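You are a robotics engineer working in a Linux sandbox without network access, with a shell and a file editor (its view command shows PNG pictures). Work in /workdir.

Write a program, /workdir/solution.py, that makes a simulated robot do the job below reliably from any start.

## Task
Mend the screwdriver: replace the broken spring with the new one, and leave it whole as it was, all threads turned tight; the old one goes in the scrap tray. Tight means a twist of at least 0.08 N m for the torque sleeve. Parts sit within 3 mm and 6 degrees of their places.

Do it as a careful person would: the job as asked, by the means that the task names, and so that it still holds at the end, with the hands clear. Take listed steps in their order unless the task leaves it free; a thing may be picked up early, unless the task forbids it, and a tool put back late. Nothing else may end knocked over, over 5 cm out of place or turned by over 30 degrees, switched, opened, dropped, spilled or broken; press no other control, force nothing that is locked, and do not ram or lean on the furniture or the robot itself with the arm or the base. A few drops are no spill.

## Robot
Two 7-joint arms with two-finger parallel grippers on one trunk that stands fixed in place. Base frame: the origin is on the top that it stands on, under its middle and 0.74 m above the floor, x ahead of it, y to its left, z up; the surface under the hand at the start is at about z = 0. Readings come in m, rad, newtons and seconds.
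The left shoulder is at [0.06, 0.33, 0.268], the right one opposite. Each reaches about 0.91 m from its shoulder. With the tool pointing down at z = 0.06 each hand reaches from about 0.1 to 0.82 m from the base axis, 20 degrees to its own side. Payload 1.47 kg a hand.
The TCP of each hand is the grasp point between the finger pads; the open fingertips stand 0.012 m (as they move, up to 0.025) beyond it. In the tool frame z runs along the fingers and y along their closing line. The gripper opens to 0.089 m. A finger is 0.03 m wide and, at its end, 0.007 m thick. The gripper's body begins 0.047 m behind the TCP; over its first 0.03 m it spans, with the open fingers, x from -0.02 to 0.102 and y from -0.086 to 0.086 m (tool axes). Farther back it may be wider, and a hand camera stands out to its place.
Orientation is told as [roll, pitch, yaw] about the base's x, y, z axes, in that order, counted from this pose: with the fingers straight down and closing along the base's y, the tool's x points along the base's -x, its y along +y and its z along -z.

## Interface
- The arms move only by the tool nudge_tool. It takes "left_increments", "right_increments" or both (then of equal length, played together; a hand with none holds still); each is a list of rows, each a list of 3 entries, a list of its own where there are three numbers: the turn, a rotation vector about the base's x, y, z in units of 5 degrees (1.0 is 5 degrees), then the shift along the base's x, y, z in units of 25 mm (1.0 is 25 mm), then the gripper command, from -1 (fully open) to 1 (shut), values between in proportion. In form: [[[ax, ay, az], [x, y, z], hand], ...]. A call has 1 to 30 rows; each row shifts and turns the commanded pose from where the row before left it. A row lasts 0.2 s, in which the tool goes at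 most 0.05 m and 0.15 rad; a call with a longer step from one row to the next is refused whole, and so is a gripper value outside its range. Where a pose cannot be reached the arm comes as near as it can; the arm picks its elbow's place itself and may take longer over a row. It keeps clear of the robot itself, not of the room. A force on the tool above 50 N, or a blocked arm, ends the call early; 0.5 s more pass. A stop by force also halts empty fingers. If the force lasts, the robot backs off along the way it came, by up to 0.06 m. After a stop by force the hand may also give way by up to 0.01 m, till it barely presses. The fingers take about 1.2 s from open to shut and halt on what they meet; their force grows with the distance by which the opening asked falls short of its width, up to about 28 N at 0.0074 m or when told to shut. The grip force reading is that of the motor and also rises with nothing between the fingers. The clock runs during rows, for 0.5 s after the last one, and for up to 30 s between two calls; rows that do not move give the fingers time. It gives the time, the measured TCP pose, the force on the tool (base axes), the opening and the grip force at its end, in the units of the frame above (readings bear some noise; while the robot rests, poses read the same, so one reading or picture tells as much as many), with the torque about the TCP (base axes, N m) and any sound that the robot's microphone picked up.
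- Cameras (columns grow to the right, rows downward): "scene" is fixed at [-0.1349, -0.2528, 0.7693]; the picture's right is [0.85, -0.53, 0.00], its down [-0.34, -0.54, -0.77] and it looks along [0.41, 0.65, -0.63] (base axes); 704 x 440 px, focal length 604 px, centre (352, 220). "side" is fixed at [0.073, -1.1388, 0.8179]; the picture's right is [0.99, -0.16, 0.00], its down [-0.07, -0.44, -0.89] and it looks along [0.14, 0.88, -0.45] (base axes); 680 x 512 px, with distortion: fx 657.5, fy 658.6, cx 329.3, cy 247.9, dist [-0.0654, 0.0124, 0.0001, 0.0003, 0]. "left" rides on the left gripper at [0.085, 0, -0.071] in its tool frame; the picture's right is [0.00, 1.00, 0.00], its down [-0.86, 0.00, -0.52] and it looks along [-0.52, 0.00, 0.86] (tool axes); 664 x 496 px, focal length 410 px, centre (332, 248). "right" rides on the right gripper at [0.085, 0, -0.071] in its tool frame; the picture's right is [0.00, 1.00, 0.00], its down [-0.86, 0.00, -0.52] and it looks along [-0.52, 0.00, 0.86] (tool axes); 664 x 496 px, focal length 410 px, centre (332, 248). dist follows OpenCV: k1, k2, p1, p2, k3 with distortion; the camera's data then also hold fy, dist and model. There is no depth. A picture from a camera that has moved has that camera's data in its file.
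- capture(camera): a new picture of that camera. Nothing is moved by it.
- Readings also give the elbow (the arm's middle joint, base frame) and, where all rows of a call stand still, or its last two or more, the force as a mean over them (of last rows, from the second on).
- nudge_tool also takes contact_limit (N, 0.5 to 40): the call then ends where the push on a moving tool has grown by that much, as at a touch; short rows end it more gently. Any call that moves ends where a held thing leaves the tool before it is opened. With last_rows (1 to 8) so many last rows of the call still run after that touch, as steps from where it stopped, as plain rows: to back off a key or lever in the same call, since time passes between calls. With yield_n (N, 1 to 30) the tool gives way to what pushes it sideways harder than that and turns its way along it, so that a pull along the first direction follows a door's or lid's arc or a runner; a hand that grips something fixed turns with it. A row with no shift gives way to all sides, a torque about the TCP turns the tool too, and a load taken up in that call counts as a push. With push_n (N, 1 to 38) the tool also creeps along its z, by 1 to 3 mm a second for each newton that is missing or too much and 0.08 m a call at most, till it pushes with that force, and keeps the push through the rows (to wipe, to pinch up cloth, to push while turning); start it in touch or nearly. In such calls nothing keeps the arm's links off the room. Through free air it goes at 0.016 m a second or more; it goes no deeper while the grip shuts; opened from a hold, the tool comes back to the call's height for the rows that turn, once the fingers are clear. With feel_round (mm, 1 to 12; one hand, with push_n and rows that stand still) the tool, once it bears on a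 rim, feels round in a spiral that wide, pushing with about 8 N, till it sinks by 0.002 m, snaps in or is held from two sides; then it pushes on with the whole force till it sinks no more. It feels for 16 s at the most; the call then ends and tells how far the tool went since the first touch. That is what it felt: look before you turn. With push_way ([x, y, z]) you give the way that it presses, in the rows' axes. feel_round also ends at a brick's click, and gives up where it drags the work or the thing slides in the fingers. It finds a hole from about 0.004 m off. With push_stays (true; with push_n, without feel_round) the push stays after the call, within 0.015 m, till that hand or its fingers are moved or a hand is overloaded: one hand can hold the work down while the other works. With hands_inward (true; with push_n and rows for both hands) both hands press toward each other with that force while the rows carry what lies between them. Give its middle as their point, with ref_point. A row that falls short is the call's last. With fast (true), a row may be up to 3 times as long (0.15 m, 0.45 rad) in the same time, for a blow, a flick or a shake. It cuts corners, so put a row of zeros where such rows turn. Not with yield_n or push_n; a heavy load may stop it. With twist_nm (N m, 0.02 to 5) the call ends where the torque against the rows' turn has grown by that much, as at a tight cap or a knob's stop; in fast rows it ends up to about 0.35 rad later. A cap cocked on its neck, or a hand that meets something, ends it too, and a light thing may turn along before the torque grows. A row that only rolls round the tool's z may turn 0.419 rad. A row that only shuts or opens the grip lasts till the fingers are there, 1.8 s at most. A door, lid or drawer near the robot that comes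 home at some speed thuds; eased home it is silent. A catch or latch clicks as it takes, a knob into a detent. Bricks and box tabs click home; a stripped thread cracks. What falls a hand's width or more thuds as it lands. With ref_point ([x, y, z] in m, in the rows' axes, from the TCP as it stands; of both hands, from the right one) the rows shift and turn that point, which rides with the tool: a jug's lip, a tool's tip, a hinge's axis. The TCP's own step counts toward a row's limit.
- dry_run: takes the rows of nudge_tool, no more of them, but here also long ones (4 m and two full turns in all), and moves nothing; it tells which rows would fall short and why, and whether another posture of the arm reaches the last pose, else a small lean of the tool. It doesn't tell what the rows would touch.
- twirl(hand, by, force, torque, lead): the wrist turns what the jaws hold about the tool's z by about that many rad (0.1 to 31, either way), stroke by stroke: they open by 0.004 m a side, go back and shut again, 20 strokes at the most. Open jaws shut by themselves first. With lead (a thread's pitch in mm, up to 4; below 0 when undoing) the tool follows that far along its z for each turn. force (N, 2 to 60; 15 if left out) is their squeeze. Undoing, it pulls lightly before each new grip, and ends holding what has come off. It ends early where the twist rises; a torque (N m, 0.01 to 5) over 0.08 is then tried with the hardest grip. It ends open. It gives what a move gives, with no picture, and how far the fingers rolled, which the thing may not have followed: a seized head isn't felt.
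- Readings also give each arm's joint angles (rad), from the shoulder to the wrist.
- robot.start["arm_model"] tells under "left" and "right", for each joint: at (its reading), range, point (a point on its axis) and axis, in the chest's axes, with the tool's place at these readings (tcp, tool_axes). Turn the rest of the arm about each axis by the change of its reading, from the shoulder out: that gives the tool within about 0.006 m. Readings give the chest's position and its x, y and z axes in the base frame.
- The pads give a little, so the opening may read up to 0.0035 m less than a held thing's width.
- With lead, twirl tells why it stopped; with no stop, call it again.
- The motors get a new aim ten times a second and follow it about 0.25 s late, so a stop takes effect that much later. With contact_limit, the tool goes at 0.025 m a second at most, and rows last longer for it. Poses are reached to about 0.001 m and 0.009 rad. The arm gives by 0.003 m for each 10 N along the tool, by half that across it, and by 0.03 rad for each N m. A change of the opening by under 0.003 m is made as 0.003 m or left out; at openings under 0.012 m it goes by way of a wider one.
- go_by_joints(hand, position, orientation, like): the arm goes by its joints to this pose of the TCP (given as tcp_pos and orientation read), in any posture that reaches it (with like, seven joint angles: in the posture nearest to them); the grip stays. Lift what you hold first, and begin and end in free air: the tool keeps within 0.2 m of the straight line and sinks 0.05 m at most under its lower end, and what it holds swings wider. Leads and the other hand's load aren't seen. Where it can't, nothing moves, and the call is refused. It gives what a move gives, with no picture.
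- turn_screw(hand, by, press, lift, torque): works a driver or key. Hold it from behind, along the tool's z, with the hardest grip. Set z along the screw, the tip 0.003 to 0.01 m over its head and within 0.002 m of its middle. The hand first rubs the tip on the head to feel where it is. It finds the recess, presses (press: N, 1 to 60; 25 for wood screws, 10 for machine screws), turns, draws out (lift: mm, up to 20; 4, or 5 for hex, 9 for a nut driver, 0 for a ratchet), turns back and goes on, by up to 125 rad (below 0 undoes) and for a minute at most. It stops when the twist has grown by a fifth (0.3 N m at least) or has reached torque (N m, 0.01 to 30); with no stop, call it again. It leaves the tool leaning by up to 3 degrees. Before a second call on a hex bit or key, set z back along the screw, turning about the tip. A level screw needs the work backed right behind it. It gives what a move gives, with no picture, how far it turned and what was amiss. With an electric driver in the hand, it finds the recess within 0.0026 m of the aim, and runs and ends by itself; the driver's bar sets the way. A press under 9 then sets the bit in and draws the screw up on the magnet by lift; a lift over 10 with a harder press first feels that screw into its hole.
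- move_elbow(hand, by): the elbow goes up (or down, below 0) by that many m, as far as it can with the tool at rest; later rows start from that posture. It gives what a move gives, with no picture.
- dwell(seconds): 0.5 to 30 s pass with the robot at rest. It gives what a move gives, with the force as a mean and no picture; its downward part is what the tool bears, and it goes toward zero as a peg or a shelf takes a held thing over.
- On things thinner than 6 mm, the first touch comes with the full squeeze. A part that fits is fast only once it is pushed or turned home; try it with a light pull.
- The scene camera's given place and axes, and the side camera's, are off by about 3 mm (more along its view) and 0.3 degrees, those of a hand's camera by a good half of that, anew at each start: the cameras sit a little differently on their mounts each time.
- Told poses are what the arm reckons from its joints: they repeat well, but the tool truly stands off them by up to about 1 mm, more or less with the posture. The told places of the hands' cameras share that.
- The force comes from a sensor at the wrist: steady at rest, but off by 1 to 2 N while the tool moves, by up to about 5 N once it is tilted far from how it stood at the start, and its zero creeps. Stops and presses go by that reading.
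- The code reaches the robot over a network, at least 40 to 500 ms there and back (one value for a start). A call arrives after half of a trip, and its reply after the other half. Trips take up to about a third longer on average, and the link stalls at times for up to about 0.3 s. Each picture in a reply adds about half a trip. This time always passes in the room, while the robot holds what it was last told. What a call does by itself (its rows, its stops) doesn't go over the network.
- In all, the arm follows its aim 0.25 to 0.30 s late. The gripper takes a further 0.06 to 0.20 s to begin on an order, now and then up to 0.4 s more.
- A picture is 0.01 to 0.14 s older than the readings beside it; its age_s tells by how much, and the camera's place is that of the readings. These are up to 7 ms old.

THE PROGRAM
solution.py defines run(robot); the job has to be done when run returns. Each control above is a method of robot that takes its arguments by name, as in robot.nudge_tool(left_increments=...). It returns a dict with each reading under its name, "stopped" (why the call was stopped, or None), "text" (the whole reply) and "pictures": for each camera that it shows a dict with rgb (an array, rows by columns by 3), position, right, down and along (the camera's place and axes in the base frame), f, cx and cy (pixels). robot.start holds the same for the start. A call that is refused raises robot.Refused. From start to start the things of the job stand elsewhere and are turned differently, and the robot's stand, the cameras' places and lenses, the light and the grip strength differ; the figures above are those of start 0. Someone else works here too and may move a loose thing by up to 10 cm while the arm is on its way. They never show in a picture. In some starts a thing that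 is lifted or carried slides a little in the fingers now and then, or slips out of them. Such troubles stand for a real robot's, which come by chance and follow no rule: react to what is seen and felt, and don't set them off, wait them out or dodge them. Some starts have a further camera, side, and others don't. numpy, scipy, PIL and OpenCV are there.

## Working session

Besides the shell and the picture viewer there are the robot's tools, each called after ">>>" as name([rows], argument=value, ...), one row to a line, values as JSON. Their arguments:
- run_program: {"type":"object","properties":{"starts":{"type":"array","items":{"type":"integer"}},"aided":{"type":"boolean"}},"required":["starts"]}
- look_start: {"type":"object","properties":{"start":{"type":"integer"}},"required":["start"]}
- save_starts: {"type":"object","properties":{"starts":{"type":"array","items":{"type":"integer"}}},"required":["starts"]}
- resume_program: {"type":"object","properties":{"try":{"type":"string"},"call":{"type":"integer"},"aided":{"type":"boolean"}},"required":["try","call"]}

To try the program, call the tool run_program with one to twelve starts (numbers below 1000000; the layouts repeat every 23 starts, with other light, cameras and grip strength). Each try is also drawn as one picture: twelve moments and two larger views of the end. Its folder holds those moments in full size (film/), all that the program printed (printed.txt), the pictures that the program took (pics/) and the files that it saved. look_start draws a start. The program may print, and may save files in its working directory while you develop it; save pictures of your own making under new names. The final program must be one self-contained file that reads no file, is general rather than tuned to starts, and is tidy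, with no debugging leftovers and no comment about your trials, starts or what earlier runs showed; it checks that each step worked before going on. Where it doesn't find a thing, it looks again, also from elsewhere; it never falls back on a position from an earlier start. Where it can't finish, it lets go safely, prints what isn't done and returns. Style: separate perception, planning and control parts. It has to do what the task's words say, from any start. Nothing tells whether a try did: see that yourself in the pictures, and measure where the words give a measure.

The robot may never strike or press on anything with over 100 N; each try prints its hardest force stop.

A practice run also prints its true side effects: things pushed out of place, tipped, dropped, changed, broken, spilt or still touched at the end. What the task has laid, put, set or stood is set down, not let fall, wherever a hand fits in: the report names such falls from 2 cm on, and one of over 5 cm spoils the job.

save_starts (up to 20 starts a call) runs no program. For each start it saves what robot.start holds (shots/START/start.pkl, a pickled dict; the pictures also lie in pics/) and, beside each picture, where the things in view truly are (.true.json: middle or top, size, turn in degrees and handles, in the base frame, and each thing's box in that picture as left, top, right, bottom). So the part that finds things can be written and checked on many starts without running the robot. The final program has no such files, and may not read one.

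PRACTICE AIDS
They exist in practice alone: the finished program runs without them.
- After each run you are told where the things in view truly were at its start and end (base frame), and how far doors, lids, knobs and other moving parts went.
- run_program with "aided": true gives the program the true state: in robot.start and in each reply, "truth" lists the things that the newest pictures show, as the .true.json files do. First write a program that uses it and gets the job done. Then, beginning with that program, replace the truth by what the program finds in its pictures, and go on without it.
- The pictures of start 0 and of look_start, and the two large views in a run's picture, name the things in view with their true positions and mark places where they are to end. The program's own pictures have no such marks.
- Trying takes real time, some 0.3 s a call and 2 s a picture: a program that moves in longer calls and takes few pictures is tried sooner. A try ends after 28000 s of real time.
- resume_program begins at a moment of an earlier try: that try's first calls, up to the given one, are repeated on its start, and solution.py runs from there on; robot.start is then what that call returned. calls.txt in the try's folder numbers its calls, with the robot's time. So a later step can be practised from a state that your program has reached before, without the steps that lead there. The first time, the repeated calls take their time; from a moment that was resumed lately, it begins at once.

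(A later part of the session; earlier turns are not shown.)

```bash
cd /workdir && cat src/a_base.py src/e_job.py
```

```text
"""Replace the clutch spring of a cordless screwdriver that stands in a holder.

From the bottom up, the spindle carries a spring, a thrust ring and, screwed on
over both, the torque sleeve.  The program unscrews the sleeve, takes off ring and
broken spring, lays that in the scrap tray, and builds the clutch up again round
the new spring.

Sections: geometry and part data, perception, planning, control, the job.
Lengths are in metres, angles in radians; the bench top is z = 0.
"""
from contextlib import suppress
from dataclasses import dataclass, field, replace
from functools import cached_property, lru_cache
from itertools import islice, product

import cv2
import numpy as np
from scipy.ndimage import map_coordinates
from scipy.optimize import least_squares
from scipy.spatial.distance import cdist
from scipy.spatial.transform import Rotation

# =============================================================================
# Geometry
# =============================================================================

X, Y, UP = np.eye(3)
FINGERS_DOWN = np.diag([-1.0, 1.0, -1.0])


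def unit(vector):
    return vector / np.linalg.norm(vector, axis=-1, keepdims=True)


def wrap(angle):
    return (angle + np.pi) % (2 * np.pi) - np.pi


def heading(vector):
    return np.arctan2(vector[1], vector[0])


def level(angle):
    """The horizontal unit vector with this heading."""
    return np.array([np.cos(angle), np.sin(angle), 0.0])


def at_height(point, z):
    return np.array([point[0], point[1], z])


def apart(a, b):
    """Horizontal distance."""
    return float(np.hypot(a[0] - b[0], a[1] - b[1]))


def turn(vector):
    """The matrix of a rotation vector."""
    return cv2.Rodrigues(np.asarray(vector, float))[0]


def turn_between(start, end):
    return Rotation.from_matrix(end @ start.T).as_rotvec()


def tool_axes(side, tilt=0.0):
    """Tool axes with the camera toward the heading `side`; a positive tilt raises the camera."""
    return turn(UP * (side + np.pi)) @ FINGERS_DOWN @ turn(Y * tilt)


@dataclass(frozen=True, eq=False)
class Pose:
    pos: np.ndarray
    axes: np.ndarray

    def to_world(self, points):
        return self.pos + np.asarray(points) @ self.axes.T

    def to_local(self, points):
        return (np.asarray(points) - self.pos) @ self.axes

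    def shifted(self, vector):
        return Pose(self.pos + vector, self.axes)

    def toward(self, other, share):
        return Pose(self.pos + share * (other.pos - self.pos),
                    turn(share * turn_between(self.axes, other.axes)) @ self.axes)

    def is_near(self, other):
        return (np.linalg.norm(other.pos - self.pos) < 0.005
                and np.linalg.norm(turn_between(self.axes, other.axes)) < 0.05)

    @property
    def side(self):
        return wrap(heading(self.axes[:, 1]) + np.pi / 2)

    @property
    def tilt(self):
        return np.arctan2(self.axes[2, 0], -self.axes[2, 2])


FULL_OPENING = 0.089
FINGER_HALF_WIDTH = 0.015
HAND_CAMERA = np.array([0.085, 0.0, -0.071])
HAND_SIGHT = np.array([-0.518, 0.0, 0.855])


def finger_reach(opening):
    """How far the fingertips stand beyond the TCP; they swing on 55 mm links."""
    return np.sqrt(0.0547 ** 2 - (opening / 2 - 0.0095) ** 2) - 0.0297


# =============================================================================
# The things of the job
# =============================================================================


@dataclass(frozen=True)
class Part:
    """A cylindrical part of the clutch."""
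    name: str
    colour: str
    radius: float
    height: float
    rounding: float     # of its edges
    seat: float         # height of its foot when it rests loose on the screwdriver
    bare: float         # how much of it the fingertips leave free above its foot

    @property
    def diameter(self):
        return 2 * self.radius


SLEEVE = Part("torque sleeve", "black", 0.0182, 0.045, 0.0005, 0.158, 0.009)
RING = Part("thrust ring", "yellow", 0.0117, 0.009, 0.0005, 0.184, 0.0015)
OLD_SPRING = Part("broken spring", "rust", 0.0102, 0.020, 0.002, 0.164, 0.003)
NEW_SPRING = Part("new spring", "blue", 0.0102, 0.020, 0.002, 0.164, 0.003)

SLEEVE_TIGHT = 0.152        # height of the sleeve's foot when it is screwed home
BAND_ABOVE_FOOT = 0.003     # the orange band round the sleeve
BAND_RADIUS = 0.0185
BIT_TIP = 0.219
PLATE_HALF = np.array([0.044, 0.044, 0.004])
SOCKET_HALF = np.array([0.032, 0.032, 0.019])
TRAY_HALF = np.array([0.06, 0.05, 0.015])
TRAY_FLOOR = 0.004
LEAFLET_SIZE = np.array([0.193, 0.42, 0.265])     # leaning back, wide, high


@dataclass(frozen=True, eq=False)
class Placing:
    """Where a part is: its middle and its axis, from foot to top."""
    part: Part
    centre: np.ndarray
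    axis: np.ndarray = field(default_factory=UP.copy)

    @classmethod
    def standing(cls, part, spot, floor):
        return cls(part, at_height(spot, floor + part.height / 2))

    @property
    def upright(self):
        return self.axis[2] > 0.7

    @property
    def lying(self):
        return abs(self.axis[2]) <= 0.7

    @property
    def lowest(self):
        steep = min(abs(self.axis[2]), 1.0)
        return self.centre[2] - self.part.height / 2 * steep - self.part.radius * np.sqrt(1 - steep ** 2)

    def width_along(self, direction):
        return self.part.height if abs(self.axis @ direction) > 0.7 else self.part.diameter

    def circle(self, above_foot, radius, count=48):
        first = unit(np.cross(self.axis, X if abs(self.axis[2]) > 0.7 else UP))
        angles = np.linspace(0, 2 * np.pi, count, endpoint=False)[:, None]
        spokes = np.cos(angles) * first + np.sin(angles) * np.cross(self.axis, first)
        return self.centre + (above_foot - self.part.height / 2) * self.axis + radius * spokes

    def rims(self, count=48, inset=0.0):
        return np.vstack([self.circle(height, self.part.radius - inset, count)
                          for height in (inset, self.part.height - inset)])

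    def settled(self):
        """How the part comes to rest when it is let go with its lowest edge on a floor."""
        axis = level(heading(self.axis)) if self.lying else np.sign(self.axis[2]) * UP
        rise = self.part.radius if self.lying else self.part.height / 2
        return Placing(self.part, at_height(self.centre, self.lowest + rise), axis)

    def into(self, tool):
        """The same placing, told in the tool's frame."""
        return Placing(self.part, tool.to_local(self.centre), self.axis @ tool.axes)

    def between_pads(self):
        """A placing in the tool's frame once the fingers have centred and squared it."""
        axis = self.axis * (Y if abs(self.axis[1]) > 0.7 else 1 - Y)
        return Placing(self.part, self.centre * (1 - Y), unit(axis))

    def out_of(self, tool):
        return Placing(self.part, tool.to_world(self.centre), tool.axes @ self.axis)




# =============================================================================
# The job
# =============================================================================

ATTEMPTS = 8
THREAD_ANGLE = 24.0         # the sleeve's thread has nearly four turns
SEATING_TWIST = 0.1         # N m, felt as the sleeve nears its stop
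FINAL_TWIST = 0.2           # N m, well over the 0.08 that count as tight
STATION_HEIGHT = 0.272      # here any held part clears the bit


class Workplace:
    """The two hands at the bench: looking round, getting about, picking up and setting down."""

    def __init__(self, robot):
        self.robot = robot
        self.worker, self.helper = Hand(robot, "left"), Hand(robot, "right")
        self.bench = Bench([self.worker.arm.shoulder, self.helper.arm.shoulder])

    # ---- Getting about

    def other(self, hand):
        return self.helper if hand is self.worker else self.worker

    def rest_pose(self, hand):
        outward = np.sign(hand.arm.shoulder[1])
        if hand is self.worker:
            return hand.arm.from_polar(0.36, 1.6 * outward, 0.38)
        return hand.arm.from_polar(0.31, -0.5 * outward, 0.42)

    def planner(self, hand, held=None, ignoring=None):
        """A planner for this hand while the other one rests."""
        other = self.other(hand)
        rest = self.rest_pose(other)
        resting = [other.arm.shape(other.arm.posture(rest), range(len(LINKS)), SELF_MARGIN),
                   Balls(rest.to_world(gripper_surface(FULL_OPENING)[::40]), 0.03)]
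        return Planner(hand.arm, self.bench.obstacles(ignoring) + resting, held)

    def travel(self, hand, targets, ignoring=None, suits=None):
        """Bring the hand to the hover pose of the best target that it can get to, and return that target."""
        planner = self.planner(hand, hand.held)
        workable = self.planner(hand, hand.held, ignoring).workable(targets)
        for target in islice(filter(suits, workable), 25):
            for route in islice(planner.routes(hand.pose, hand.joints, target), 3):
                if hand.can_follow(route + [target.pose]):
                    if not hand.held:
                        hand.asked_opening = target.opening
                    hand.follow(route)
                    return target
        raise NoWay(f"the {hand.name} hand finds no clear way")

    def park(self, hand):
        self.travel(hand, [Target(self.rest_pose(hand), FULL_OPENING)])
        hand.straighten()

    def go(self, hand, targets, ignoring=None, suits=None):
        """Travel, once the other hand is out of the way."""
        other = self.other(hand)
        if not other.pose.is_near(self.rest_pose(other)):
            self.park(other)
        if hand.contorted and not hand.held:
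            self.park(hand)
        return self.travel(hand, targets, ignoring, suits)

    @property
    def station(self):
        """The pose over the screwdriver, with the camera turned away from the arm's base."""
        spindle = self.bench.spindle
        return Pose(at_height(spindle, STATION_HEIGHT), tool_axes(heading(spindle - self.worker.arm.shoulder)))

    def go_to_station(self, part):
        if not self.worker.pose.is_near(self.station):
            self.go(self.worker, [Target(self.station, part.diameter + WIDE)])
        elif not self.worker.held and self.worker.asked_opening != part.diameter + WIDE:
            self.worker.set_opening(part.diameter + WIDE)

    def back_off(self, hand):
        """Draw a hand out of where it was working."""
        pose = hand.pose
        if self.bench.holder and apart(pose.pos, self.bench.spindle) < 0.02:
            distance = STATION_HEIGHT - pose.pos[2]
        else:
            distance = STANDOFF if pose.pos[2] < 0.06 else 0.0
        if distance > 0.005:
            hand.creep(pose.shifted(-distance * pose.axes[:, 2]))

    # ---- Looking

    def fixed_views(self):
        cameras = [name for name in ("scene", "side") if name in self.robot.start["pictures"]]
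        return [View(self.robot.capture(camera=name)["pictures"][name]) for name in cameras]

    def look_round(self, bearing, radius=0.26, swings=(0.7, -0.2, -1.0)):
        """Views from high up, on an arc round the working arm's base."""
        arm, views = self.worker.arm, []
        for swing in swings:
            pose = arm.from_polar(radius, bearing + swing * np.sign(arm.shoulder[1]), 0.38, tilt=0.35)
            with suppress(NoWay):
                self.go(self.worker, [Target(pose, FULL_OPENING)])
                views.append(self.worker.look())
        return views

    def survey(self):
        """Find the screwdriver and chart the bench round it; the nearer hand becomes the worker."""
        rough = find_screwdriver([View(picture) for picture in self.robot.start["pictures"].values()])
        hands = [self.worker, self.helper]
        tries = [(hand, 0.0, radius) for radius in (0.26, 0.38) for hand in hands]
        if rough is not None:
            nearer = min(hands, key=lambda hand: apart(hand.arm.shoulder, rough))
            tries.insert(0, (nearer, heading(rough - nearer.arm.shoulder), apart(rough, nearer.arm.shoulder) + 0.12))
        for hand, bearing, radius in tries:
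            self.worker, self.helper = hand, self.other(hand)
            views = self.look_round(bearing, radius)
            spot = find_screwdriver(views)
            if spot is not None:
                self.chart(views)
                self.bench.holder = find_holder(spot, self.bench.bare)
                return views
        raise Mishap("the screwdriver is nowhere to be seen")

    def chart(self, views):
        bench = self.bench
        for view in views:
            bench.bare |= bare_bench(view)
        bench.leaflet = bench.leaflet or find_leaflet(views, bench.bare)
        bench.tray = find_tray(views) or bench.tray

    def overview(self, *arc):
        views = self.look_round(self.station.side, *arc)
        self.chart(views)
        return views

    def look_at(self, placing, earlier_views):
        """A clear view of this place from a new side."""
        screens = (self.bench.furniture() + self.bench.loose_parts(placing.part)
                   + [Post(base, 0.06, 0.4) for base in self.bench.arm_bases])

        def in_sight(target):
            ray = np.linspace(target.pose.to_world(HAND_CAMERA), placing.centre, 20)[:-3]
            return all(solid.distance(ray).min() > 0.012 for solid in screens)

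        sides = [view.tool.side for view in earlier_views]
        self.go(self.worker, viewpoints(self.worker.arm, placing.centre, 0.07, sides), suits=in_sight)
        return self.worker.look()

    def inspect(self, part, spot, first_view=None):
        """Look from side after side till two views agree on how the part rests at this spot; else None."""
        bench, floor = self.bench, self.bench.floor_at(spot)
        views, showing, best, least_doubt = [], [], None, 2.5
        while least_doubt > 1 and len(views) < (4 if showing else 2):
            try:
                view = first_view or self.look_at(Placing.standing(part, spot, floor), views)
            except NoWay:
                break
            views, first_view = views + [view], None
            bench.bare |= bare_bench(view) & (grid_distance(spot) < 0.15)
            placing, doubt = recognise_part([view], part, spot, floor)
            if placing:
                fits = [recognise_part([view, other], part, spot, floor) for other in showing]
                best, least_doubt = min(fits + [(placing, 1 + 2 * doubt), (best, least_doubt)], key=lambda fit: fit[1])
                showing.append(view)
            elif looks_vacant(view, at_height(spot, floor), part, bench.in_tray(spot)):
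                return None
        return best

    def seen_on_spindle(self, part):
        self.go_to_station(part)
        return find_on_spindle(self.worker.look(), part, self.bench.spindle)

    def spot_part(self, part, views):
        for spot in likely_spots(views + self.fixed_views(), part, self.bench.open_ground()):
            placing = self.inspect(part, spot)
            if placing:
                return placing
        return None

    def locate(self, part):
        """Where the part is; if that is not known, it is sought."""
        placing = (self.bench.parts.get(part) or self.seen_on_spindle(part)
                   or self.spot_part(part, self.overview())
                   or self.spot_part(part, self.overview(0.34, (-1.3, -0.6, 0.3, 1.2, 1.9))))
        if placing is None:
            raise Mishap(f"the {part.name} is nowhere to be seen")
        self.bench.note(placing)
        return placing

    # ---- Picking up and setting down

    def grip(self, hand, placing, pose):
        """Come down round the part and shut the fingers on it."""
        part, opening = placing.part, hand.asked_opening
        self.bench.parts.pop(part, None)
        if not hand.creep(pose.shifted(-0.02 * pose.axes[:, 2])) or not hand.creep(pose):
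            raise Mishap(f"the fingers met something beside the {part.name}")
        hand.set_opening(0.0)
        held = placing.into(hand.pose).between_pads()
        if not hand.grips(held):
            hand.set_opening(opening)
            raise Mishap(f"the {part.name} is not in the fingers")
        hand.held = held

    def pick_up(self, hand, placing, targets):
        part, spot = placing.part, at_height(placing.centre, placing.lowest)
        target = self.go(hand, targets, part)
        view = hand.look()
        seen = confirm_part(view, placing) or placing
        if seen is placing and looks_vacant(view, spot, part, self.bench.in_tray(spot)):
            del self.bench.parts[part]
            raise Mishap(f"the {part.name} is not where it was")
        self.grip(hand, seen, target.pose.shifted(seen.centre - placing.centre))
        hand.glide(target.hover)
        return target

    def set_down(self, hand, spots, floor, tilts, suits=None):
        part = hand.held.part
        target = self.go(hand, releases(hand.arm, hand.held, spots, floor, tilts), suits=suits)
        spot = at_height(target.pose.to_world(hand.held.centre), floor)
        vacant = looks_vacant(hand.look(), spot, part, self.bench.in_tray(spot), holding=True)
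        if not vacant or hand.feel_down(target.pose) is None:
            self.bench.bare &= grid_distance(spot) > 0.005
            raise Mishap(f"the {part.name} finds no rest where it was to go")
        hand.let_go()
        hand.glide(target.hover)
        return spot

    def is_handy(self, placing):
        """Whether the worker can go on with a part that rests like this."""
        grips = top_grips if placing.upright else righting_grips
        return any(self.planner(self.worker, ignoring=placing.part).workable(grips(self.worker.arm, placing)))

    def put_aside(self, hand, tilt=None):
        """Set what the hand holds on a free spot of the bench."""
        held, verdicts = hand.held, {}

        def leaves_it_handy(target):
            placing = held.out_of(target.pose).settled()
            key = tuple(np.r_[placing.centre, placing.axis].round(2))
            if key not in verdicts:
                verdicts[key] = self.is_handy(placing)
            return verdicts[key]

        spots = self.bench.free_spots(self.worker.arm, held.part)
        spot = self.set_down(hand, spots, 0.0, [hand.pose.tilt if tilt is None else tilt], leaves_it_handy)
        self.bench.note(self.inspect(held.part, spot, hand.look()))

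    def rearrange(self, placing):
        """Stand a part up or move it into the open, with whichever hand can."""
        kinds = [shifting_grips] if placing.upright else [righting_grips, shifting_grips]
        for grips, hand in product(kinds, (self.worker, self.helper)):
            targets = list(grips(hand.arm, placing))
            if any(self.planner(hand, ignoring=placing.part).workable(targets)):
                try:
                    target = self.pick_up(hand, placing, targets)
                except NoWay:
                    continue
                return self.put_aside(hand, target.next_tilt)
        raise Mishap(f"neither hand can get at the {placing.part.name}")

    def make_ready(self, part):
        """See to it that the part stands where the worker can take it from above."""
        for _ in range(5):
            placing = self.locate(part)
            if self.bench.on_spindle(placing) or placing.upright and self.is_handy(placing):
                return placing
            self.rearrange(placing)
        raise Mishap(f"the {part.name} does not come to stand")

    def fetch(self, part):
        """Take the part into the working hand, with its axis along the fingers."""
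        placing, hand = self.make_ready(part), self.worker
        if not self.bench.on_spindle(placing):
            try:
                self.pick_up(hand, placing, top_grips(hand.arm, placing))
            except NoWay:
                self.rearrange(placing)
                raise
            return
        self.go_to_station(part)
        pose = grip_over(placing, self.station.side)
        self.grip(hand, placing, pose)
        if not hand.creep(self.station):
            hand.creep(pose)
            hand.let_go()
            raise Mishap(f"the {part.name} sticks on the spindle")

    def seat_pose(self, part):
        return grip_over(Placing.standing(part, self.bench.spindle, part.seat), self.station.side)

    def tidy_hands(self):
        for hand in (self.worker, self.helper):
            self.back_off(hand)
            if hand.held:
                self.put_aside(hand)


class Repair(Workplace):
    """The steps of the repair.  Each can be begun again after a mishap."""

    def prepare(self):
        views = self.survey()
        self.centre_on_sleeve()
        self.bench.note(self.spot_part(NEW_SPRING, views))

    def centre_on_sleeve(self):
        """Find the screwdriver's axis, and the camera's true place, by rolling the hand round the sleeve."""
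        hand, bench = self.worker, self.bench
        hand.mount_error = np.zeros(3)
        self.go_to_station(SLEEVE)
        seen = confirm_part(hand.look(), Placing.standing(SLEEVE, bench.spindle, SLEEVE_TIGHT))
        if seen is None:
            raise Mishap("the sleeve does not show under the hand")
        bench.holder = replace(bench.holder, pos=at_height(seen.centre, 0.0))
        seat = self.seat_pose(SLEEVE)
        hand.glide(self.station)
        if not hand.creep(seat):
            raise Mishap("the fingers met the sleeve")
        views = [hand.look()]
        for swing in (STROKE, -2 * STROKE):
            hand.play(hand.roll_rows(swing))
            views.append(hand.look())
        hand.play(hand.roll_rows(STROKE))
        found = centre_on_band(views, bench.spindle)
        if found is None:
            raise Mishap("the sleeve's band does not show clearly")
        spot, hand.mount_error = found
        bench.holder = replace(bench.holder, pos=spot)
        hand.glide(self.station)

    def reach_sleeve(self):
        seat = self.seat_pose(SLEEVE)
        self.go_to_station(SLEEVE)
        if not self.worker.creep(seat):
            raise Mishap("the fingers met the sleeve")
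        return seat

    def unscrew(self):
        hand, seat, turned = self.worker, self.reach_sleeve(), 0.0
        while turned < THREAD_ANGLE + STROKE or not hand.comes_loose():
            if turned > 2 * THREAD_ANGLE:
                raise Mishap("the sleeve does not come off its thread")
            turned += max(hand.stroke(seat, +1), STROKE)
        hand.glide(Pose(seat.pos, hand.pose.axes))
        hand.begin_stroke(seat, 0.0)
        hand.glide(self.station)

    def take_off(self, part):
        if self.bench.on_spindle(self.locate(part)):
            self.fetch(part)
            self.put_aside(self.worker)
            if self.bench.on_spindle(self.locate(part)):
                raise Mishap(f"the {part.name} is still on the spindle")

    def sight_tray(self):
        bench = self.bench
        bench.tray = find_tray([self.worker.look()])
        if bench.tray is None:
            self.overview()
        if bench.tray is None:
            raise Mishap("the scrap tray is nowhere to be seen")

    def scrap(self, part):
        hand, bench, placing = self.worker, self.bench, self.locate(part)
        if bench.in_tray(placing.centre):
            self.pick_up(hand, placing, shifting_grips(hand.arm, placing))
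        else:
            self.go_to_station(part)
            self.sight_tray()
            self.fetch(part)
        offsets = sorted(product((0, -0.015, 0.015), (0, -0.012, 0.012), (0,)), key=np.linalg.norm)
        tilts = hand.pose.tilt + np.radians([0, -5, 5, -10, 10, -15, -20])
        spot = self.set_down(hand, bench.tray.to_world(offsets), TRAY_FLOOR, tilts)
        if looks_vacant(hand.look(), spot, part, in_tray=True):
            raise Mishap(f"the {part.name} is not in the tray")
        bench.note(Placing.standing(part, spot, TRAY_FLOOR))

    def check_grip(self):
        expected = self.worker.held.out_of(self.worker.pose)
        seen = confirm_part(self.worker.look(), expected, margin=0.02)
        if seen and apart(seen.centre, expected.centre) > 0.005:
            raise Mishap(f"the {expected.part.name} has slid in the fingers")

    def slip_over_spindle(self):
        """Lower the held part to its seat, feeling round for the way where it catches."""
        hand, part = self.worker, self.worker.held.part
        seat = Placing.standing(part, self.bench.spindle, part.seat)
        goal = self.station.shifted(seat.centre - hand.held.out_of(self.station).centre)
        offsets = [radius * level(angle) for radius in (0.001, 0.002) for angle in np.arange(6) * np.pi / 3]
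        # A part that has slid down in the fingers is on its seat early, wherever it is tried.
        for offset, allowance in [(offset, 0.0028) for offset in [STILL] + offsets] + [(STILL, 0.008)]:
            hand.glide(Pose(at_height(goal.pos + offset, hand.pose.pos[2] + 0.003), goal.axes))
            above = hand.feel_down(goal.shifted(offset))
            if above is None:
                break
            if above < allowance:
                return
        raise Mishap(f"the {part.name} does not come to rest on its seat")

    def fit(self, part):
        self.fetch(part)
        self.go_to_station(part)
        self.check_grip()
        self.slip_over_spindle()
        self.worker.let_go()
        self.worker.glide(self.station)
        placing = self.locate(part)
        if not self.bench.on_spindle(placing) or placing.lowest > part.seat + 0.003:
            raise Mishap(f"the {part.name} is not on its seat")

    def tighten(self):
        hand, seat, tight = self.worker, self.reach_sleeve(), False
        for turned in np.arange(0, 2 * THREAD_ANGLE, 2 * STROKE):
            step = 0.4 if turned < THREAD_ANGLE - 4 * STROKE else 0.15
            tight = not hand.stroke(seat, -1, step, twist_nm=SEATING_TWIST) and hand.cinch(seat, FINAL_TWIST)
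            if tight:
                break
        hand.set_opening(SLEEVE.diameter + WIDE)
        seen = confirm_part(hand.look(), Placing.standing(SLEEVE, self.bench.spindle, SLEEVE_TIGHT))
        hand.glide(self.station)
        if not tight or seen is None or apart(seen.centre, self.bench.spindle) > 0.0025:
            raise Mishap("the sleeve does not screw home")

    def stand_clear(self):
        self.go(self.worker, [Target(self.rest_pose(self.worker), FULL_OPENING)])

    def give_up(self):
        """Lower whatever is still held onto what is below it."""
        for hand in (self.worker, self.helper):
            if hand.held:
                with suppress(Mishap):
                    hand.creep(hand.pose.shifted(-UP * hand.pose.pos[2]), 0.003)
                    hand.let_go()

    def steps(self):
        """What to do, how, and whether the rest depends on it."""
        return [
            ("find the screwdriver", self.prepare, True),
            ("lay the new spring ready", lambda: self.make_ready(NEW_SPRING), True),
            ("unscrew the torque sleeve", self.unscrew, True),
            ("take off the torque sleeve", lambda: self.take_off(SLEEVE), True),
            ("take off the thrust ring", lambda: self.take_off(RING), True),
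            ("put the broken spring in the scrap tray", lambda: self.scrap(OLD_SPRING), False),
            ("fit the new spring", lambda: self.fit(NEW_SPRING), True),
            ("fit the thrust ring", lambda: self.fit(RING), True),
            ("fit the torque sleeve", lambda: self.fit(SLEEVE), True),
            ("tighten the torque sleeve", self.tighten, True),
        ]

    def persist(self, name, step):
        """Tells whether the step came off within a few attempts."""
        for _ in range(ATTEMPTS):
            try:
                self.tidy_hands()
                step()
                return True
            except (Mishap, self.robot.Refused) as mishap:
                print(f"While trying to {name}: {mishap}.")
        return False


def run(robot):
    repair, undone, stuck = Repair(robot), [], False
    for name, step, vital in repair.steps():
        if stuck or not repair.persist(name, step):
            undone.append(name)
            stuck |= vital
    if not repair.persist("stand clear", repair.stand_clear):
        repair.give_up()
        if not repair.persist("stand clear", repair.stand_clear):
            undone.append("stand clear")
    print("Not done: " + "; ".join(undone) + "." if undone else "The screwdriver is mended.")
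```

```bash
cd /workdir && cat src/c_planning.py
```

```text
# =============================================================================
# Planning
# =============================================================================

# ---- The robot --------------------------------------------------------------

# An arm that is stretched straight up: link, radius and middle line, from the shoulder.
LINKS = [
    (0, 0.048, [(0, 0, -0.268), (0, 0, 0)]),
    (1, 0.050, [(0, 0, 0), (0, -0.06, 0)]),
    (2, 0.050, [(0, -0.07, 0), (0, -0.07, 0.09), (0, 0, 0.12), (0, 0, 0.2)]),
    (3, 0.048, [(0, 0, 0.2), (0.0525, 0, 0.293)]),
    (4, 0.045, [(0.0525, 0, 0.293), (0.0525, 0.07, 0.293), (-0.025, 0.07, 0.37), (-0.025, 0, 0.38),
                (-0.025, 0, 0.52)]),
    (5, 0.038, [(-0.025, 0, 0.5), (-0.025, 0.05, 0.57), (-0.025, 0.05, 0.6355)]),
    (6, 0.041, [(-0.101, 0, 0.69), (-0.025, 0, 0.6355), (-0.101, 0, 0.6355), (-0.101, 0, 0.73)]),
]

# Opposite corners, in the tool frame, of the gripper's body, motor, camera, strut and plug.
GRIPPER_BOXES = [
    ((-0.022, -0.055, -0.08), (0.022, 0.055, -0.047)),
    ((-0.034, -0.053, -0.15), (0.034, 0.053, -0.08)),
    ((-0.06, -0.021, -0.122), (-0.03, 0.021, -0.08)),
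    ((0.072, -0.016, -0.097), (0.105, 0.016, -0.064)),
    ((0.03, -0.006, -0.13), (0.08, 0.006, -0.09)),
    ((-0.01, 0.035, -0.175), (0.01, 0.055, -0.155)),
]

SELF_MARGIN = 0.018     # the robot does not come nearer to itself than this


def box_surface(corner, opposite, spacing):
    ticks = [np.linspace(a, b, 2 + int(abs(b - a) / spacing)) for a, b in zip(corner, opposite)]
    points = np.array(list(product(*ticks)))
    return points[(np.isclose(points, corner) | np.isclose(points, opposite)).any(axis=1)]


@lru_cache(maxsize=None)
def gripper_surface(opening):
    """Points on the gripper, in the tool frame."""
    tip, pad = finger_reach(opening), opening / 2
    finger = np.vstack([
        box_surface((-FINGER_HALF_WIDTH, pad, tip - 0.012), (FINGER_HALF_WIDTH, pad + 0.007, tip), 0.006),
        box_surface((-FINGER_HALF_WIDTH, pad, tip - 0.05), (FINGER_HALF_WIDTH, pad + 0.015, tip - 0.012), 0.008),
        box_surface((-0.01, pad, -0.075), (0.01, 0.06 + 0.29 * opening, -0.03), 0.012)])
    return np.vstack([finger, finger * (1, -1, 1)] + [box_surface(*box, 0.016) for box in GRIPPER_BOXES])


class Arm:
    """Kinematics and shape of one arm."""

    def __init__(self, start, name):
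        model = start["arm_model"][name]
        chest = Pose(np.array(start["chest position"]), np.array(start["chest axes"]).T)
        self.limits = (np.array(model["range"]) + (0.03, -0.03)).T
        self.pivots = chest.to_world(model["point"])
        self.hinges = unit(np.array(model["axis"]) @ chest.axes.T)
        self.tool = Pose(chest.to_world(model["tcp"]), chest.axes @ np.array(model["tool_axes"]).T)
        self.pivots, self.hinges, self.tool = self.chain(-np.array(model["at"]))
        self.shoulder = self.pivots[0]
        self.sense = np.sign(self.hinges[0, 2])
        self.balls = [(link, radius, self.shoulder + np.vstack([
            np.linspace(a, b, 2 + int(np.linalg.norm(np.subtract(b, a)) / 0.035)) for a, b in zip(line, line[1:])]))
            for link, radius, line in LINKS]

    def links(self, joints):
        """How each link is displaced from the stretched arm."""
        links = [Pose(np.zeros(3), np.eye(3))]
        for pivot, hinge, angle in zip(self.pivots, self.hinges, joints):
            rotation = turn(hinge * angle)
            links.append(Pose(links[-1].to_world(pivot - rotation @ pivot), links[-1].axes @ rotation))
        return links

    def chain(self, joints):
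        links = self.links(joints)
        return (np.array([link.to_world(pivot) for link, pivot in zip(links, self.pivots)]),
                np.array([link.axes @ hinge for link, hinge in zip(links, self.hinges)]),
                Pose(links[-1].to_world(self.tool.pos), links[-1].axes @ self.tool.axes))

    def shape(self, joints, numbers, margin=0.0):
        """The links with these numbers, as balls."""
        links = self.links(joints)
        chosen = [self.balls[number] for number in numbers]
        return Balls(np.vstack([links[link].to_world(line) for link, _, line in chosen]),
                     np.concatenate([np.full(len(line), radius + margin) for _, radius, line in chosen]))

    def solve(self, pose, joints):
        """Joint angles near the given ones that reach the pose, or None."""
        for _ in range(40):
            pivots, hinges, tool = self.chain(joints)
            error = np.r_[pose.pos - tool.pos, 0.2 * turn_between(tool.axes, pose.axes)]
            if np.linalg.norm(error) < 0.0005:
                return joints
            jacobian = np.c_[np.cross(hinges, tool.pos - pivots), 0.2 * hinges]
            step = jacobian @ np.linalg.solve(jacobian.T @ jacobian + 1e-4 * np.eye(6), error)
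            joints = np.clip(joints + step * min(1.0, 0.3 / np.abs(step).max()), *self.limits)
        return None

    def posture(self, pose):
        """The usual posture, elbow up, that reaches the pose, or None."""
        _, bearing, _, roll, _ = self.to_polar(pose)
        return self.solve(pose, np.array([self.sense * bearing, -0.5, 0, 2.3, 0, 1.3, -self.sense * roll]))

    def to_polar(self, pose, joints=None):
        """Radius, bearing and height about the arm's base; the wrist's roll from camera outward; tilt."""
        bearing = heading(pose.pos - self.shoulder)
        about = 0.0 if joints is None else -0.5 * self.sense * joints[6]
        roll = about + wrap(pose.side - bearing - about)
        return np.array([apart(pose.pos, self.shoulder), bearing, pose.pos[2], roll, pose.tilt])

    def from_polar(self, radius, bearing, height, roll=0.0, tilt=0.0):
        return Pose(at_height(self.shoulder + radius * level(bearing), height), tool_axes(bearing + roll, tilt))


# ---- Obstacles --------------------------------------------------------------


def beyond(excess):
    """Signed distance from a solid, given by how much points exceed its half sizes."""
    return np.linalg.norm(excess.clip(0), axis=1) + excess.max(axis=1).clip(None, 0)


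@dataclass(eq=False)
class Balls:
    centres: np.ndarray
    radii: np.ndarray

    def distance(self, points):
        return (cdist(points, self.centres) - self.radii).min(axis=1)

    def gap_to(self, solid):
        return (solid.distance(self.centres) - self.radii).min()


@dataclass(eq=False)
class Box:
    frame: Pose
    middle: np.ndarray
    half: np.ndarray

    def distance(self, points):
        return beyond(np.abs(self.frame.to_local(points) - self.middle) - self.half)


@dataclass(eq=False)
class Post:
    spot: np.ndarray
    radius: float
    top: float

    def distance(self, points):
        return beyond(np.c_[np.linalg.norm(points[:, :2] - self.spot[:2], axis=1) - self.radius,
                            points[:, 2] - self.top])


@dataclass(eq=False)
class Cylinder:
    placing: Placing

    def distance(self, points):
        part, axis, offsets = self.placing.part, self.placing.axis, points - self.placing.centre
        return beyond(np.c_[np.linalg.norm(np.cross(offsets, axis), axis=1) - part.radius,
                            np.abs(offsets @ axis) - part.height / 2])


class Fence:
    """Keeps the hands from what lies far ahead, where a plain wall looks like more bench."""
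    AHEAD = 0.57

    def distance(self, points):
        return self.AHEAD - points[:, 0]


class Clutter:
    """Whatever covers the bench and is not known: taken to be the taller the wider it is."""

    def __init__(self, chart):
        self.outside = room_within(~chart)
        self.top = (0.02 + room_within(chart)).clip(0.07, 0.28)

    def distance(self, points):
        return beyond(np.c_[on_grid(self.outside, points) - CELL, points[:, 2] - on_grid(self.top, points)])


@dataclass(eq=False)
class Bench:
    """What is known of the workplace."""
    arm_bases: list
    bare: np.ndarray = field(default_factory=lambda: np.zeros(GRID.shape[:2], bool))
    holder: Pose = None
    tray: Pose = None
    leaflet: Pose = None
    parts: dict = field(default_factory=dict)

    @property
    def spindle(self):
        return self.holder.pos

    def note(self, placing):
        if placing:
            self.parts[placing.part] = placing

    def on_spindle(self, placing):
        return apart(placing.centre, self.spindle) < 0.006 and placing.lowest > 0.1

    def in_tray(self, point):
        return self.tray is not None and bool(np.all(np.abs(self.tray.to_local(point))[:2] < TRAY_HALF[:2]))

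    def floor_at(self, spot):
        if np.all(np.abs(self.holder.to_local(spot))[:2] < PLATE_HALF[:2]):
            return 2 * PLATE_HALF[2]
        return TRAY_FLOOR if self.in_tray(spot) else 0.0

    def furniture(self):
        solids = [Post(np.zeros(3), 0.08, 0.13), Balls(np.linspace((0, 0, 0.1), (-0.1, 0, 0.7), 16), 0.05)]
        solids += [Post(base, 0.064, 0.015) for base in self.arm_bases]
        if self.holder:
            solids += [Box(self.holder, UP * half[2], half) for half in (PLATE_HALF, SOCKET_HALF)]
            solids += [Post(self.spindle, radius, top)
                       for radius, top in ((0.028, 0.14), (0.019, 0.203), (0.005, BIT_TIP))]
        if self.tray:
            solids += [Box(self.tray, TRAY_HALF * (UP + way * axis) - 0.0015 * way * axis,
                           TRAY_HALF * (1 - axis) + 0.0015 * axis) for axis in (X, Y) for way in (1, -1)]
        if self.leaflet:
            depth, width, height = LEAFLET_SIZE
            slope = Pose(self.leaflet.pos, self.leaflet.axes @ turn(-Y * np.arctan2(height, depth)))
            for frame, length in ((slope, np.hypot(depth, height)), (self.leaflet, depth)):
                half = np.array([length, width, 0.012]) / 2
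                solids.append(Box(frame, half * (1, 0, -1.3), half))
        return solids

    def loose_parts(self, without):
        return [Cylinder(placing) for part, placing in self.parts.items()
                if part is not without and not self.on_spindle(placing)]

    def obstacles(self, without=None):
        solids = self.furniture()
        cells = GRID.reshape(-1, 3)
        known = np.any([solid.distance(cells) < 0.03 for solid in solids], axis=0).reshape(self.bare.shape)
        if self.tray:
            known |= grid_distance(self.tray.pos) < TRAY_HALF[0]
        unknown = cv2.morphologyEx((~self.bare & ~known).astype(np.uint8), cv2.MORPH_OPEN, disc(0.021 / CELL))
        return solids + self.loose_parts(without) + [Fence(), Clutter(unknown > 0)]

    def open_ground(self):
        """Chart of where a stray part may have come to rest."""
        region = convex_cover(self.bare) & (GRID[..., 0] < Fence.AHEAD - 0.05) & (grid_distance(self.spindle) > 0.03)
        if self.leaflet:
            behind, along, _ = np.moveaxis(self.leaflet.to_local(GRID), -1, 0)
            region &= (behind < 0) | (np.abs(along) > LEAFLET_SIZE[1] / 2 - 0.02)
        return region

    def free_spots(self, arm, without):
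        """Bare spots with room for a part, where this arm works with its fingers down; the best first."""
        room = room_within(cv2.morphologyEx(self.bare.astype(np.uint8), cv2.MORPH_CLOSE, disc(1)))
        for part, placing in self.parts.items():
            if part is not without:
                room = np.minimum(room, grid_distance(placing.centre) - 0.035)
        radius = grid_distance(arm.shoulder)
        scores = room.clip(0, 0.06) - 0.1 * radius - 0.05 * np.abs(GRID[..., 1])
        scores[(room < 0.03) | (radius < 0.235) | (radius > 0.5)] = -1
        spots = []
        while scores.max() > -1 and len(spots) < 12:
            spots.append(GRID.reshape(-1, 3)[scores.argmax()])
            scores[grid_distance(spots[-1]) < 0.03] = -1
        return spots


# ---- Where to grip, let go and look -----------------------------------------

STANDOFF = 0.06
WIDE, NARROW = 0.02, 0.009      # by how much open fingers are wider than the part between them
ROLLS = np.radians(np.arange(-165, 166, 15))
STEEP_TILTS = np.radians([0, -8, 8, -15, 15, -22, 25, 35, 45, 58])
TURNING_TILTS = np.radians([-28, 47])


@dataclass(frozen=True, eq=False)
class Target:
    """A pose to work at, which the tool enters along its fingers from `standoff` behind."""
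    pose: Pose
    opening: float
    standoff: float = 0.0
    cost: float = 0.0           # how much clearance it is worth to avoid this target
    next_tilt: float = 0.0      # of a grip: the tilt with which to set the part down

    @property
    def hover(self):
        return self.pose.shifted(-self.standoff * self.pose.axes[:, 2])


def grip_over(placing, side, tilt=0.0, raised=0.0, offset=0.0):
    """The pose whose pads cover the part's middle, their lowest corner just above the floor."""
    axes, lean = tool_axes(side, tilt), 1 if tilt >= 0 else -1
    corner = np.array([-lean * FINGER_HALF_WIDTH, 0, finger_reach(placing.width_along(axes[:, 1]))])
    place = (at_height(placing.centre, placing.lowest + placing.part.bare + raised)
             + level(side) * (offset - lean * FINGER_HALF_WIDTH) * (1 - abs(tilt) / np.radians(45)))
    return Pose(place - axes @ corner, axes)


def grip_lying(placing, side, tilt):
    """The pose whose pads cover a lying part, but for the end that points away from the camera."""
    axes, part = tool_axes(side, tilt), placing.part
    corners = np.array([[x, 0, finger_reach(part.diameter)] for x in (-FINGER_HALF_WIDTH, FINGER_HALF_WIDTH)])
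    corners = corners @ axes.T
    along = part.bare - part.height / 2 - corners[0] @ level(side)
    return Pose(at_height(placing.centre + along * level(side), placing.lowest + 0.0015 - corners[:, 2].min()), axes)


def wide_or_narrow(placing, pose, cost, next_tilt):
    width = placing.width_along(pose.axes[:, 1])
    return [Target(pose, width + play, STANDOFF, cost + extra, next_tilt) for play, extra in ((WIDE, 0), (NARROW, 0.003))]


def top_grips(arm, placing):
    """Grips with the fingers straight down, as needed to put a part on the spindle."""
    bearing = heading(placing.centre - arm.shoulder)
    for roll in ROLLS:
        yield from wide_or_narrow(placing, grip_over(placing, bearing + roll), 0.002 * abs(roll), 0.0)


def righting_grips(arm, placing):
    """Grips by which a lying part can be stood up, or one that is upside down laid down."""
    part, (low, high) = placing.part, TURNING_TILTS
    if placing.lying:
        ends = (placing.axis,) if part is SLEEVE else (placing.axis, -placing.axis)
        for end, tilt in product(ends, np.radians([-25, -20, -14])):
            yield from wide_or_narrow(placing, grip_lying(placing, heading(end), tilt), 0.05 * (tilt - low), high)
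        return
    bearing = heading(placing.centre - arm.shoulder)
    for roll, tilt in product(ROLLS, TURNING_TILTS):
        pose = grip_over(placing, bearing + roll, tilt, 0.012)
        yield from wide_or_narrow(placing, pose, 0.002 * abs(roll), low + high - tilt)


def shifting_grips(arm, placing):
    """All grips by which a part can be carried elsewhere just as it rests."""
    bearing = heading(placing.centre - arm.shoulder)
    sides, rises = bearing + ROLLS, (0.0, 0.4 * placing.part.height)
    if placing.lying:
        sides = [heading(placing.axis) + quarter * np.pi / 2 + skew for quarter in range(4) for skew in (0, 0.4, -0.4)]
        rises = (0.0, 0.004)
    for side, tilt, raised, offset in product(sides, STEEP_TILTS, rises, (0.0, 0.009, -0.009)):
        skew = abs(placing.axis @ level(side) * (placing.axis @ level(side + np.pi / 2)))
        cost = 0.001 * abs(wrap(side - bearing)) + 0.008 * abs(tilt) + 0.4 * raised + 0.6 * abs(offset) + 0.03 * skew
        yield from wide_or_narrow(placing, grip_over(placing, side, tilt, raised, offset), cost, tilt)


def releases(arm, held, spots, floor, tilts):
    """Poses that rest a held part on one of the spots; earlier spots and tilts are preferred."""
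    targets = []
    for (rank, spot), (lean, tilt), roll in product(enumerate(spots), enumerate(tilts), ROLLS):
        axes = tool_axes(heading(spot - arm.shoulder) + roll, tilt)
        hanging = held.out_of(Pose(np.zeros(3), axes))
        pose = Pose(at_height(spot - hanging.centre, floor - hanging.lowest), axes)
        targets.append(Target(pose, held.width_along(Y) + NARROW, STANDOFF,
                              0.0005 * rank + 0.001 * lean + 0.002 * abs(roll)))
    return targets


def viewpoints(arm, point, opening, unlike):
    """Poses whose camera has the point in the middle of its picture, from sides unlike the given ones."""
    targets = []
    for roll, tilt, distance in product(ROLLS[1::2], np.radians([0, 20, -15, 45]), (0.19, 0.26, 0.34, 0.42)):
        side = heading(point - arm.shoulder) + roll
        axes = tool_axes(side, tilt)
        cost = 0.05 * distance + 0.002 * abs(roll) + 0.005 * abs(tilt)
        if all(abs(wrap(side - other)) > 0.9 for other in unlike):
            targets.append(Target(Pose(point - axes @ (HAND_CAMERA + distance * HAND_SIGHT), axes), opening, cost=cost))
    return targets


# ---- How to get there -------------------------------------------------------

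LEAST_CLEARANCE = 0.002
AMPLE_CLEARANCE = 0.015


def eased(length, angle):
    """The shares of a leg that are covered after each row, starting and ending gently."""
    rows = int(np.ceil(np.pi / 2 * max(length / 0.036, angle / 0.135)))
    return (1 - np.cos(np.linspace(0, np.pi, rows + 1)[1:])) / 2


class Planner:
    """Finds clear poses and routes for one arm, with what it holds, among fixed obstacles."""

    def __init__(self, arm, obstacles, held=None):
        self.arm, self.obstacles = arm, obstacles
        self.load = held.rims(12) if held else np.zeros((0, 3))

    def tool_clearance(self, pose, opening):
        surface = gripper_surface(round(opening, 3))
        points = pose.to_world(np.vstack([surface, self.load]))
        above_bench = points[:len(surface)][surface[:, 2] < -0.04, 2].min()
        return min([above_bench] + [solid.distance(points).min() for solid in self.obstacles])

    def arm_clearance(self, joints, pose, opening):
        column, upper, wrist = (self.arm.shape(joints, links) for links in ((0, 1, 2), (3, 4), (5, 6)))
        gripper = pose.to_world(gripper_surface(round(opening, 3)))
        own = min(wrist.gap_to(column), column.distance(gripper).min() - SELF_MARGIN)
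        others = min([wrist.gap_to(solid) for solid in self.obstacles]
                     + [upper.gap_to(solid) for solid in self.obstacles if not isinstance(solid, Clutter)]
                     + [(wrist.centres[:, 2] - wrist.radii).min()])
        return min(own, others - 0.004)

    def sweep(self, joints, poses, opening, needed):
        """The least clearance along the poses and the final joint angles; it gives up under `needed`."""
        least = np.inf
        for pose in poses:
            least = min(least, self.tool_clearance(pose, opening))
            joints = self.arm.solve(pose, joints) if least >= needed else None
            if joints is None:
                return -np.inf, None
            least = min(least, self.arm_clearance(joints, pose, opening))
        return least, joints

    def workable(self, targets):
        """The targets that the arm can enter, the best first."""
        def merit(target, clearance):
            return min(clearance, AMPLE_CLEARANCE) - target.cost if clearance >= LEAST_CLEARANCE else -np.inf

        def for_tool(target):
            return self.tool_clearance(target.pose, target.opening)

        def for_all(target):
            joints = self.arm.posture(target.hover)
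            way_in = [target.hover.toward(target.pose, share) for share in (0, 0.5, 0.75, 1)]
            return -np.inf if joints is None else self.sweep(joints, way_in, target.opening, LEAST_CLEARANCE)[0]

        targets = list(targets)
        # Each check can only lower a target's merit, so only the leader needs its next one.
        merits = np.array([merit(target, AMPLE_CLEARANCE) for target in targets] + [-np.inf])
        checks = [[for_all, for_tool] for _ in targets]
        while merits.max() > -np.inf:
            best = merits.argmax()
            if checks[best]:
                merits[best] = merit(targets[best], checks[best].pop()(targets[best]))
            else:
                merits[best] = -np.inf
                yield targets[best]

    def through(self, corners):
        """Poses, one a row, that swing round the arm's base from one polar corner to the next."""
        poses = []
        for start, end in zip(corners, corners[1:]):
            radial, swing, rise, roll, tilt = end - start
            length = np.linalg.norm([radial, swing * max(start[0], end[0]), rise])
            angle = max(np.hypot(swing + roll, tilt), abs(swing))
            if length > 0.001 or angle > 0.01:
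                poses += [self.arm.from_polar(*(start + share * (end - start))) for share in eased(length, angle)]
        return poses

    @staticmethod
    def detours(start, end):
        """Ever wider ways from one polar pose to another: up, across and down."""
        top = max(start[2], end[2])
        for height, radius in product([top] + [z for z in (0.16, 0.29, 0.37) if z > top], (None, 0.24, 0.3, 0.19)):
            first, last = start.copy(), end.copy()
            first[2] = last[2] = height
            if radius is None:
                yield [start, first, last, end]
                continue
            first[[0, 4]] = last[[0, 4]] = radius, 0.0
            yield [start, first, last, end]
            first[3] = last[3] = 0.0
            yield [start, first, last, end]
        yield [start, end]

    def routes(self, pose, joints, target):
        """Clear routes from this pose to the target's hover pose, those with ample clearance first."""
        ends = min(self.tool_clearance(end, target.opening) for end in (pose, target.hover))
        tight = []
        for corners in self.detours(self.arm.to_polar(pose, joints), self.arm.to_polar(target.hover)):
            route = self.through(corners)[:-1] + [target.hover]
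            needed = min(LEAST_CLEARANCE, ends - 0.001)
            clearance, arrived = self.sweep(joints, route, target.opening, needed)
            if clearance < needed or self.sweep(arrived, [target.pose], target.opening, -np.inf)[1] is None:
                continue
            if clearance >= min(AMPLE_CLEARANCE, 0.8 * ends):
                yield route
            else:
                tight.append((clearance, route))
        yield from (route for _, route in sorted(tight, key=lambda entry: -entry[0]))
```

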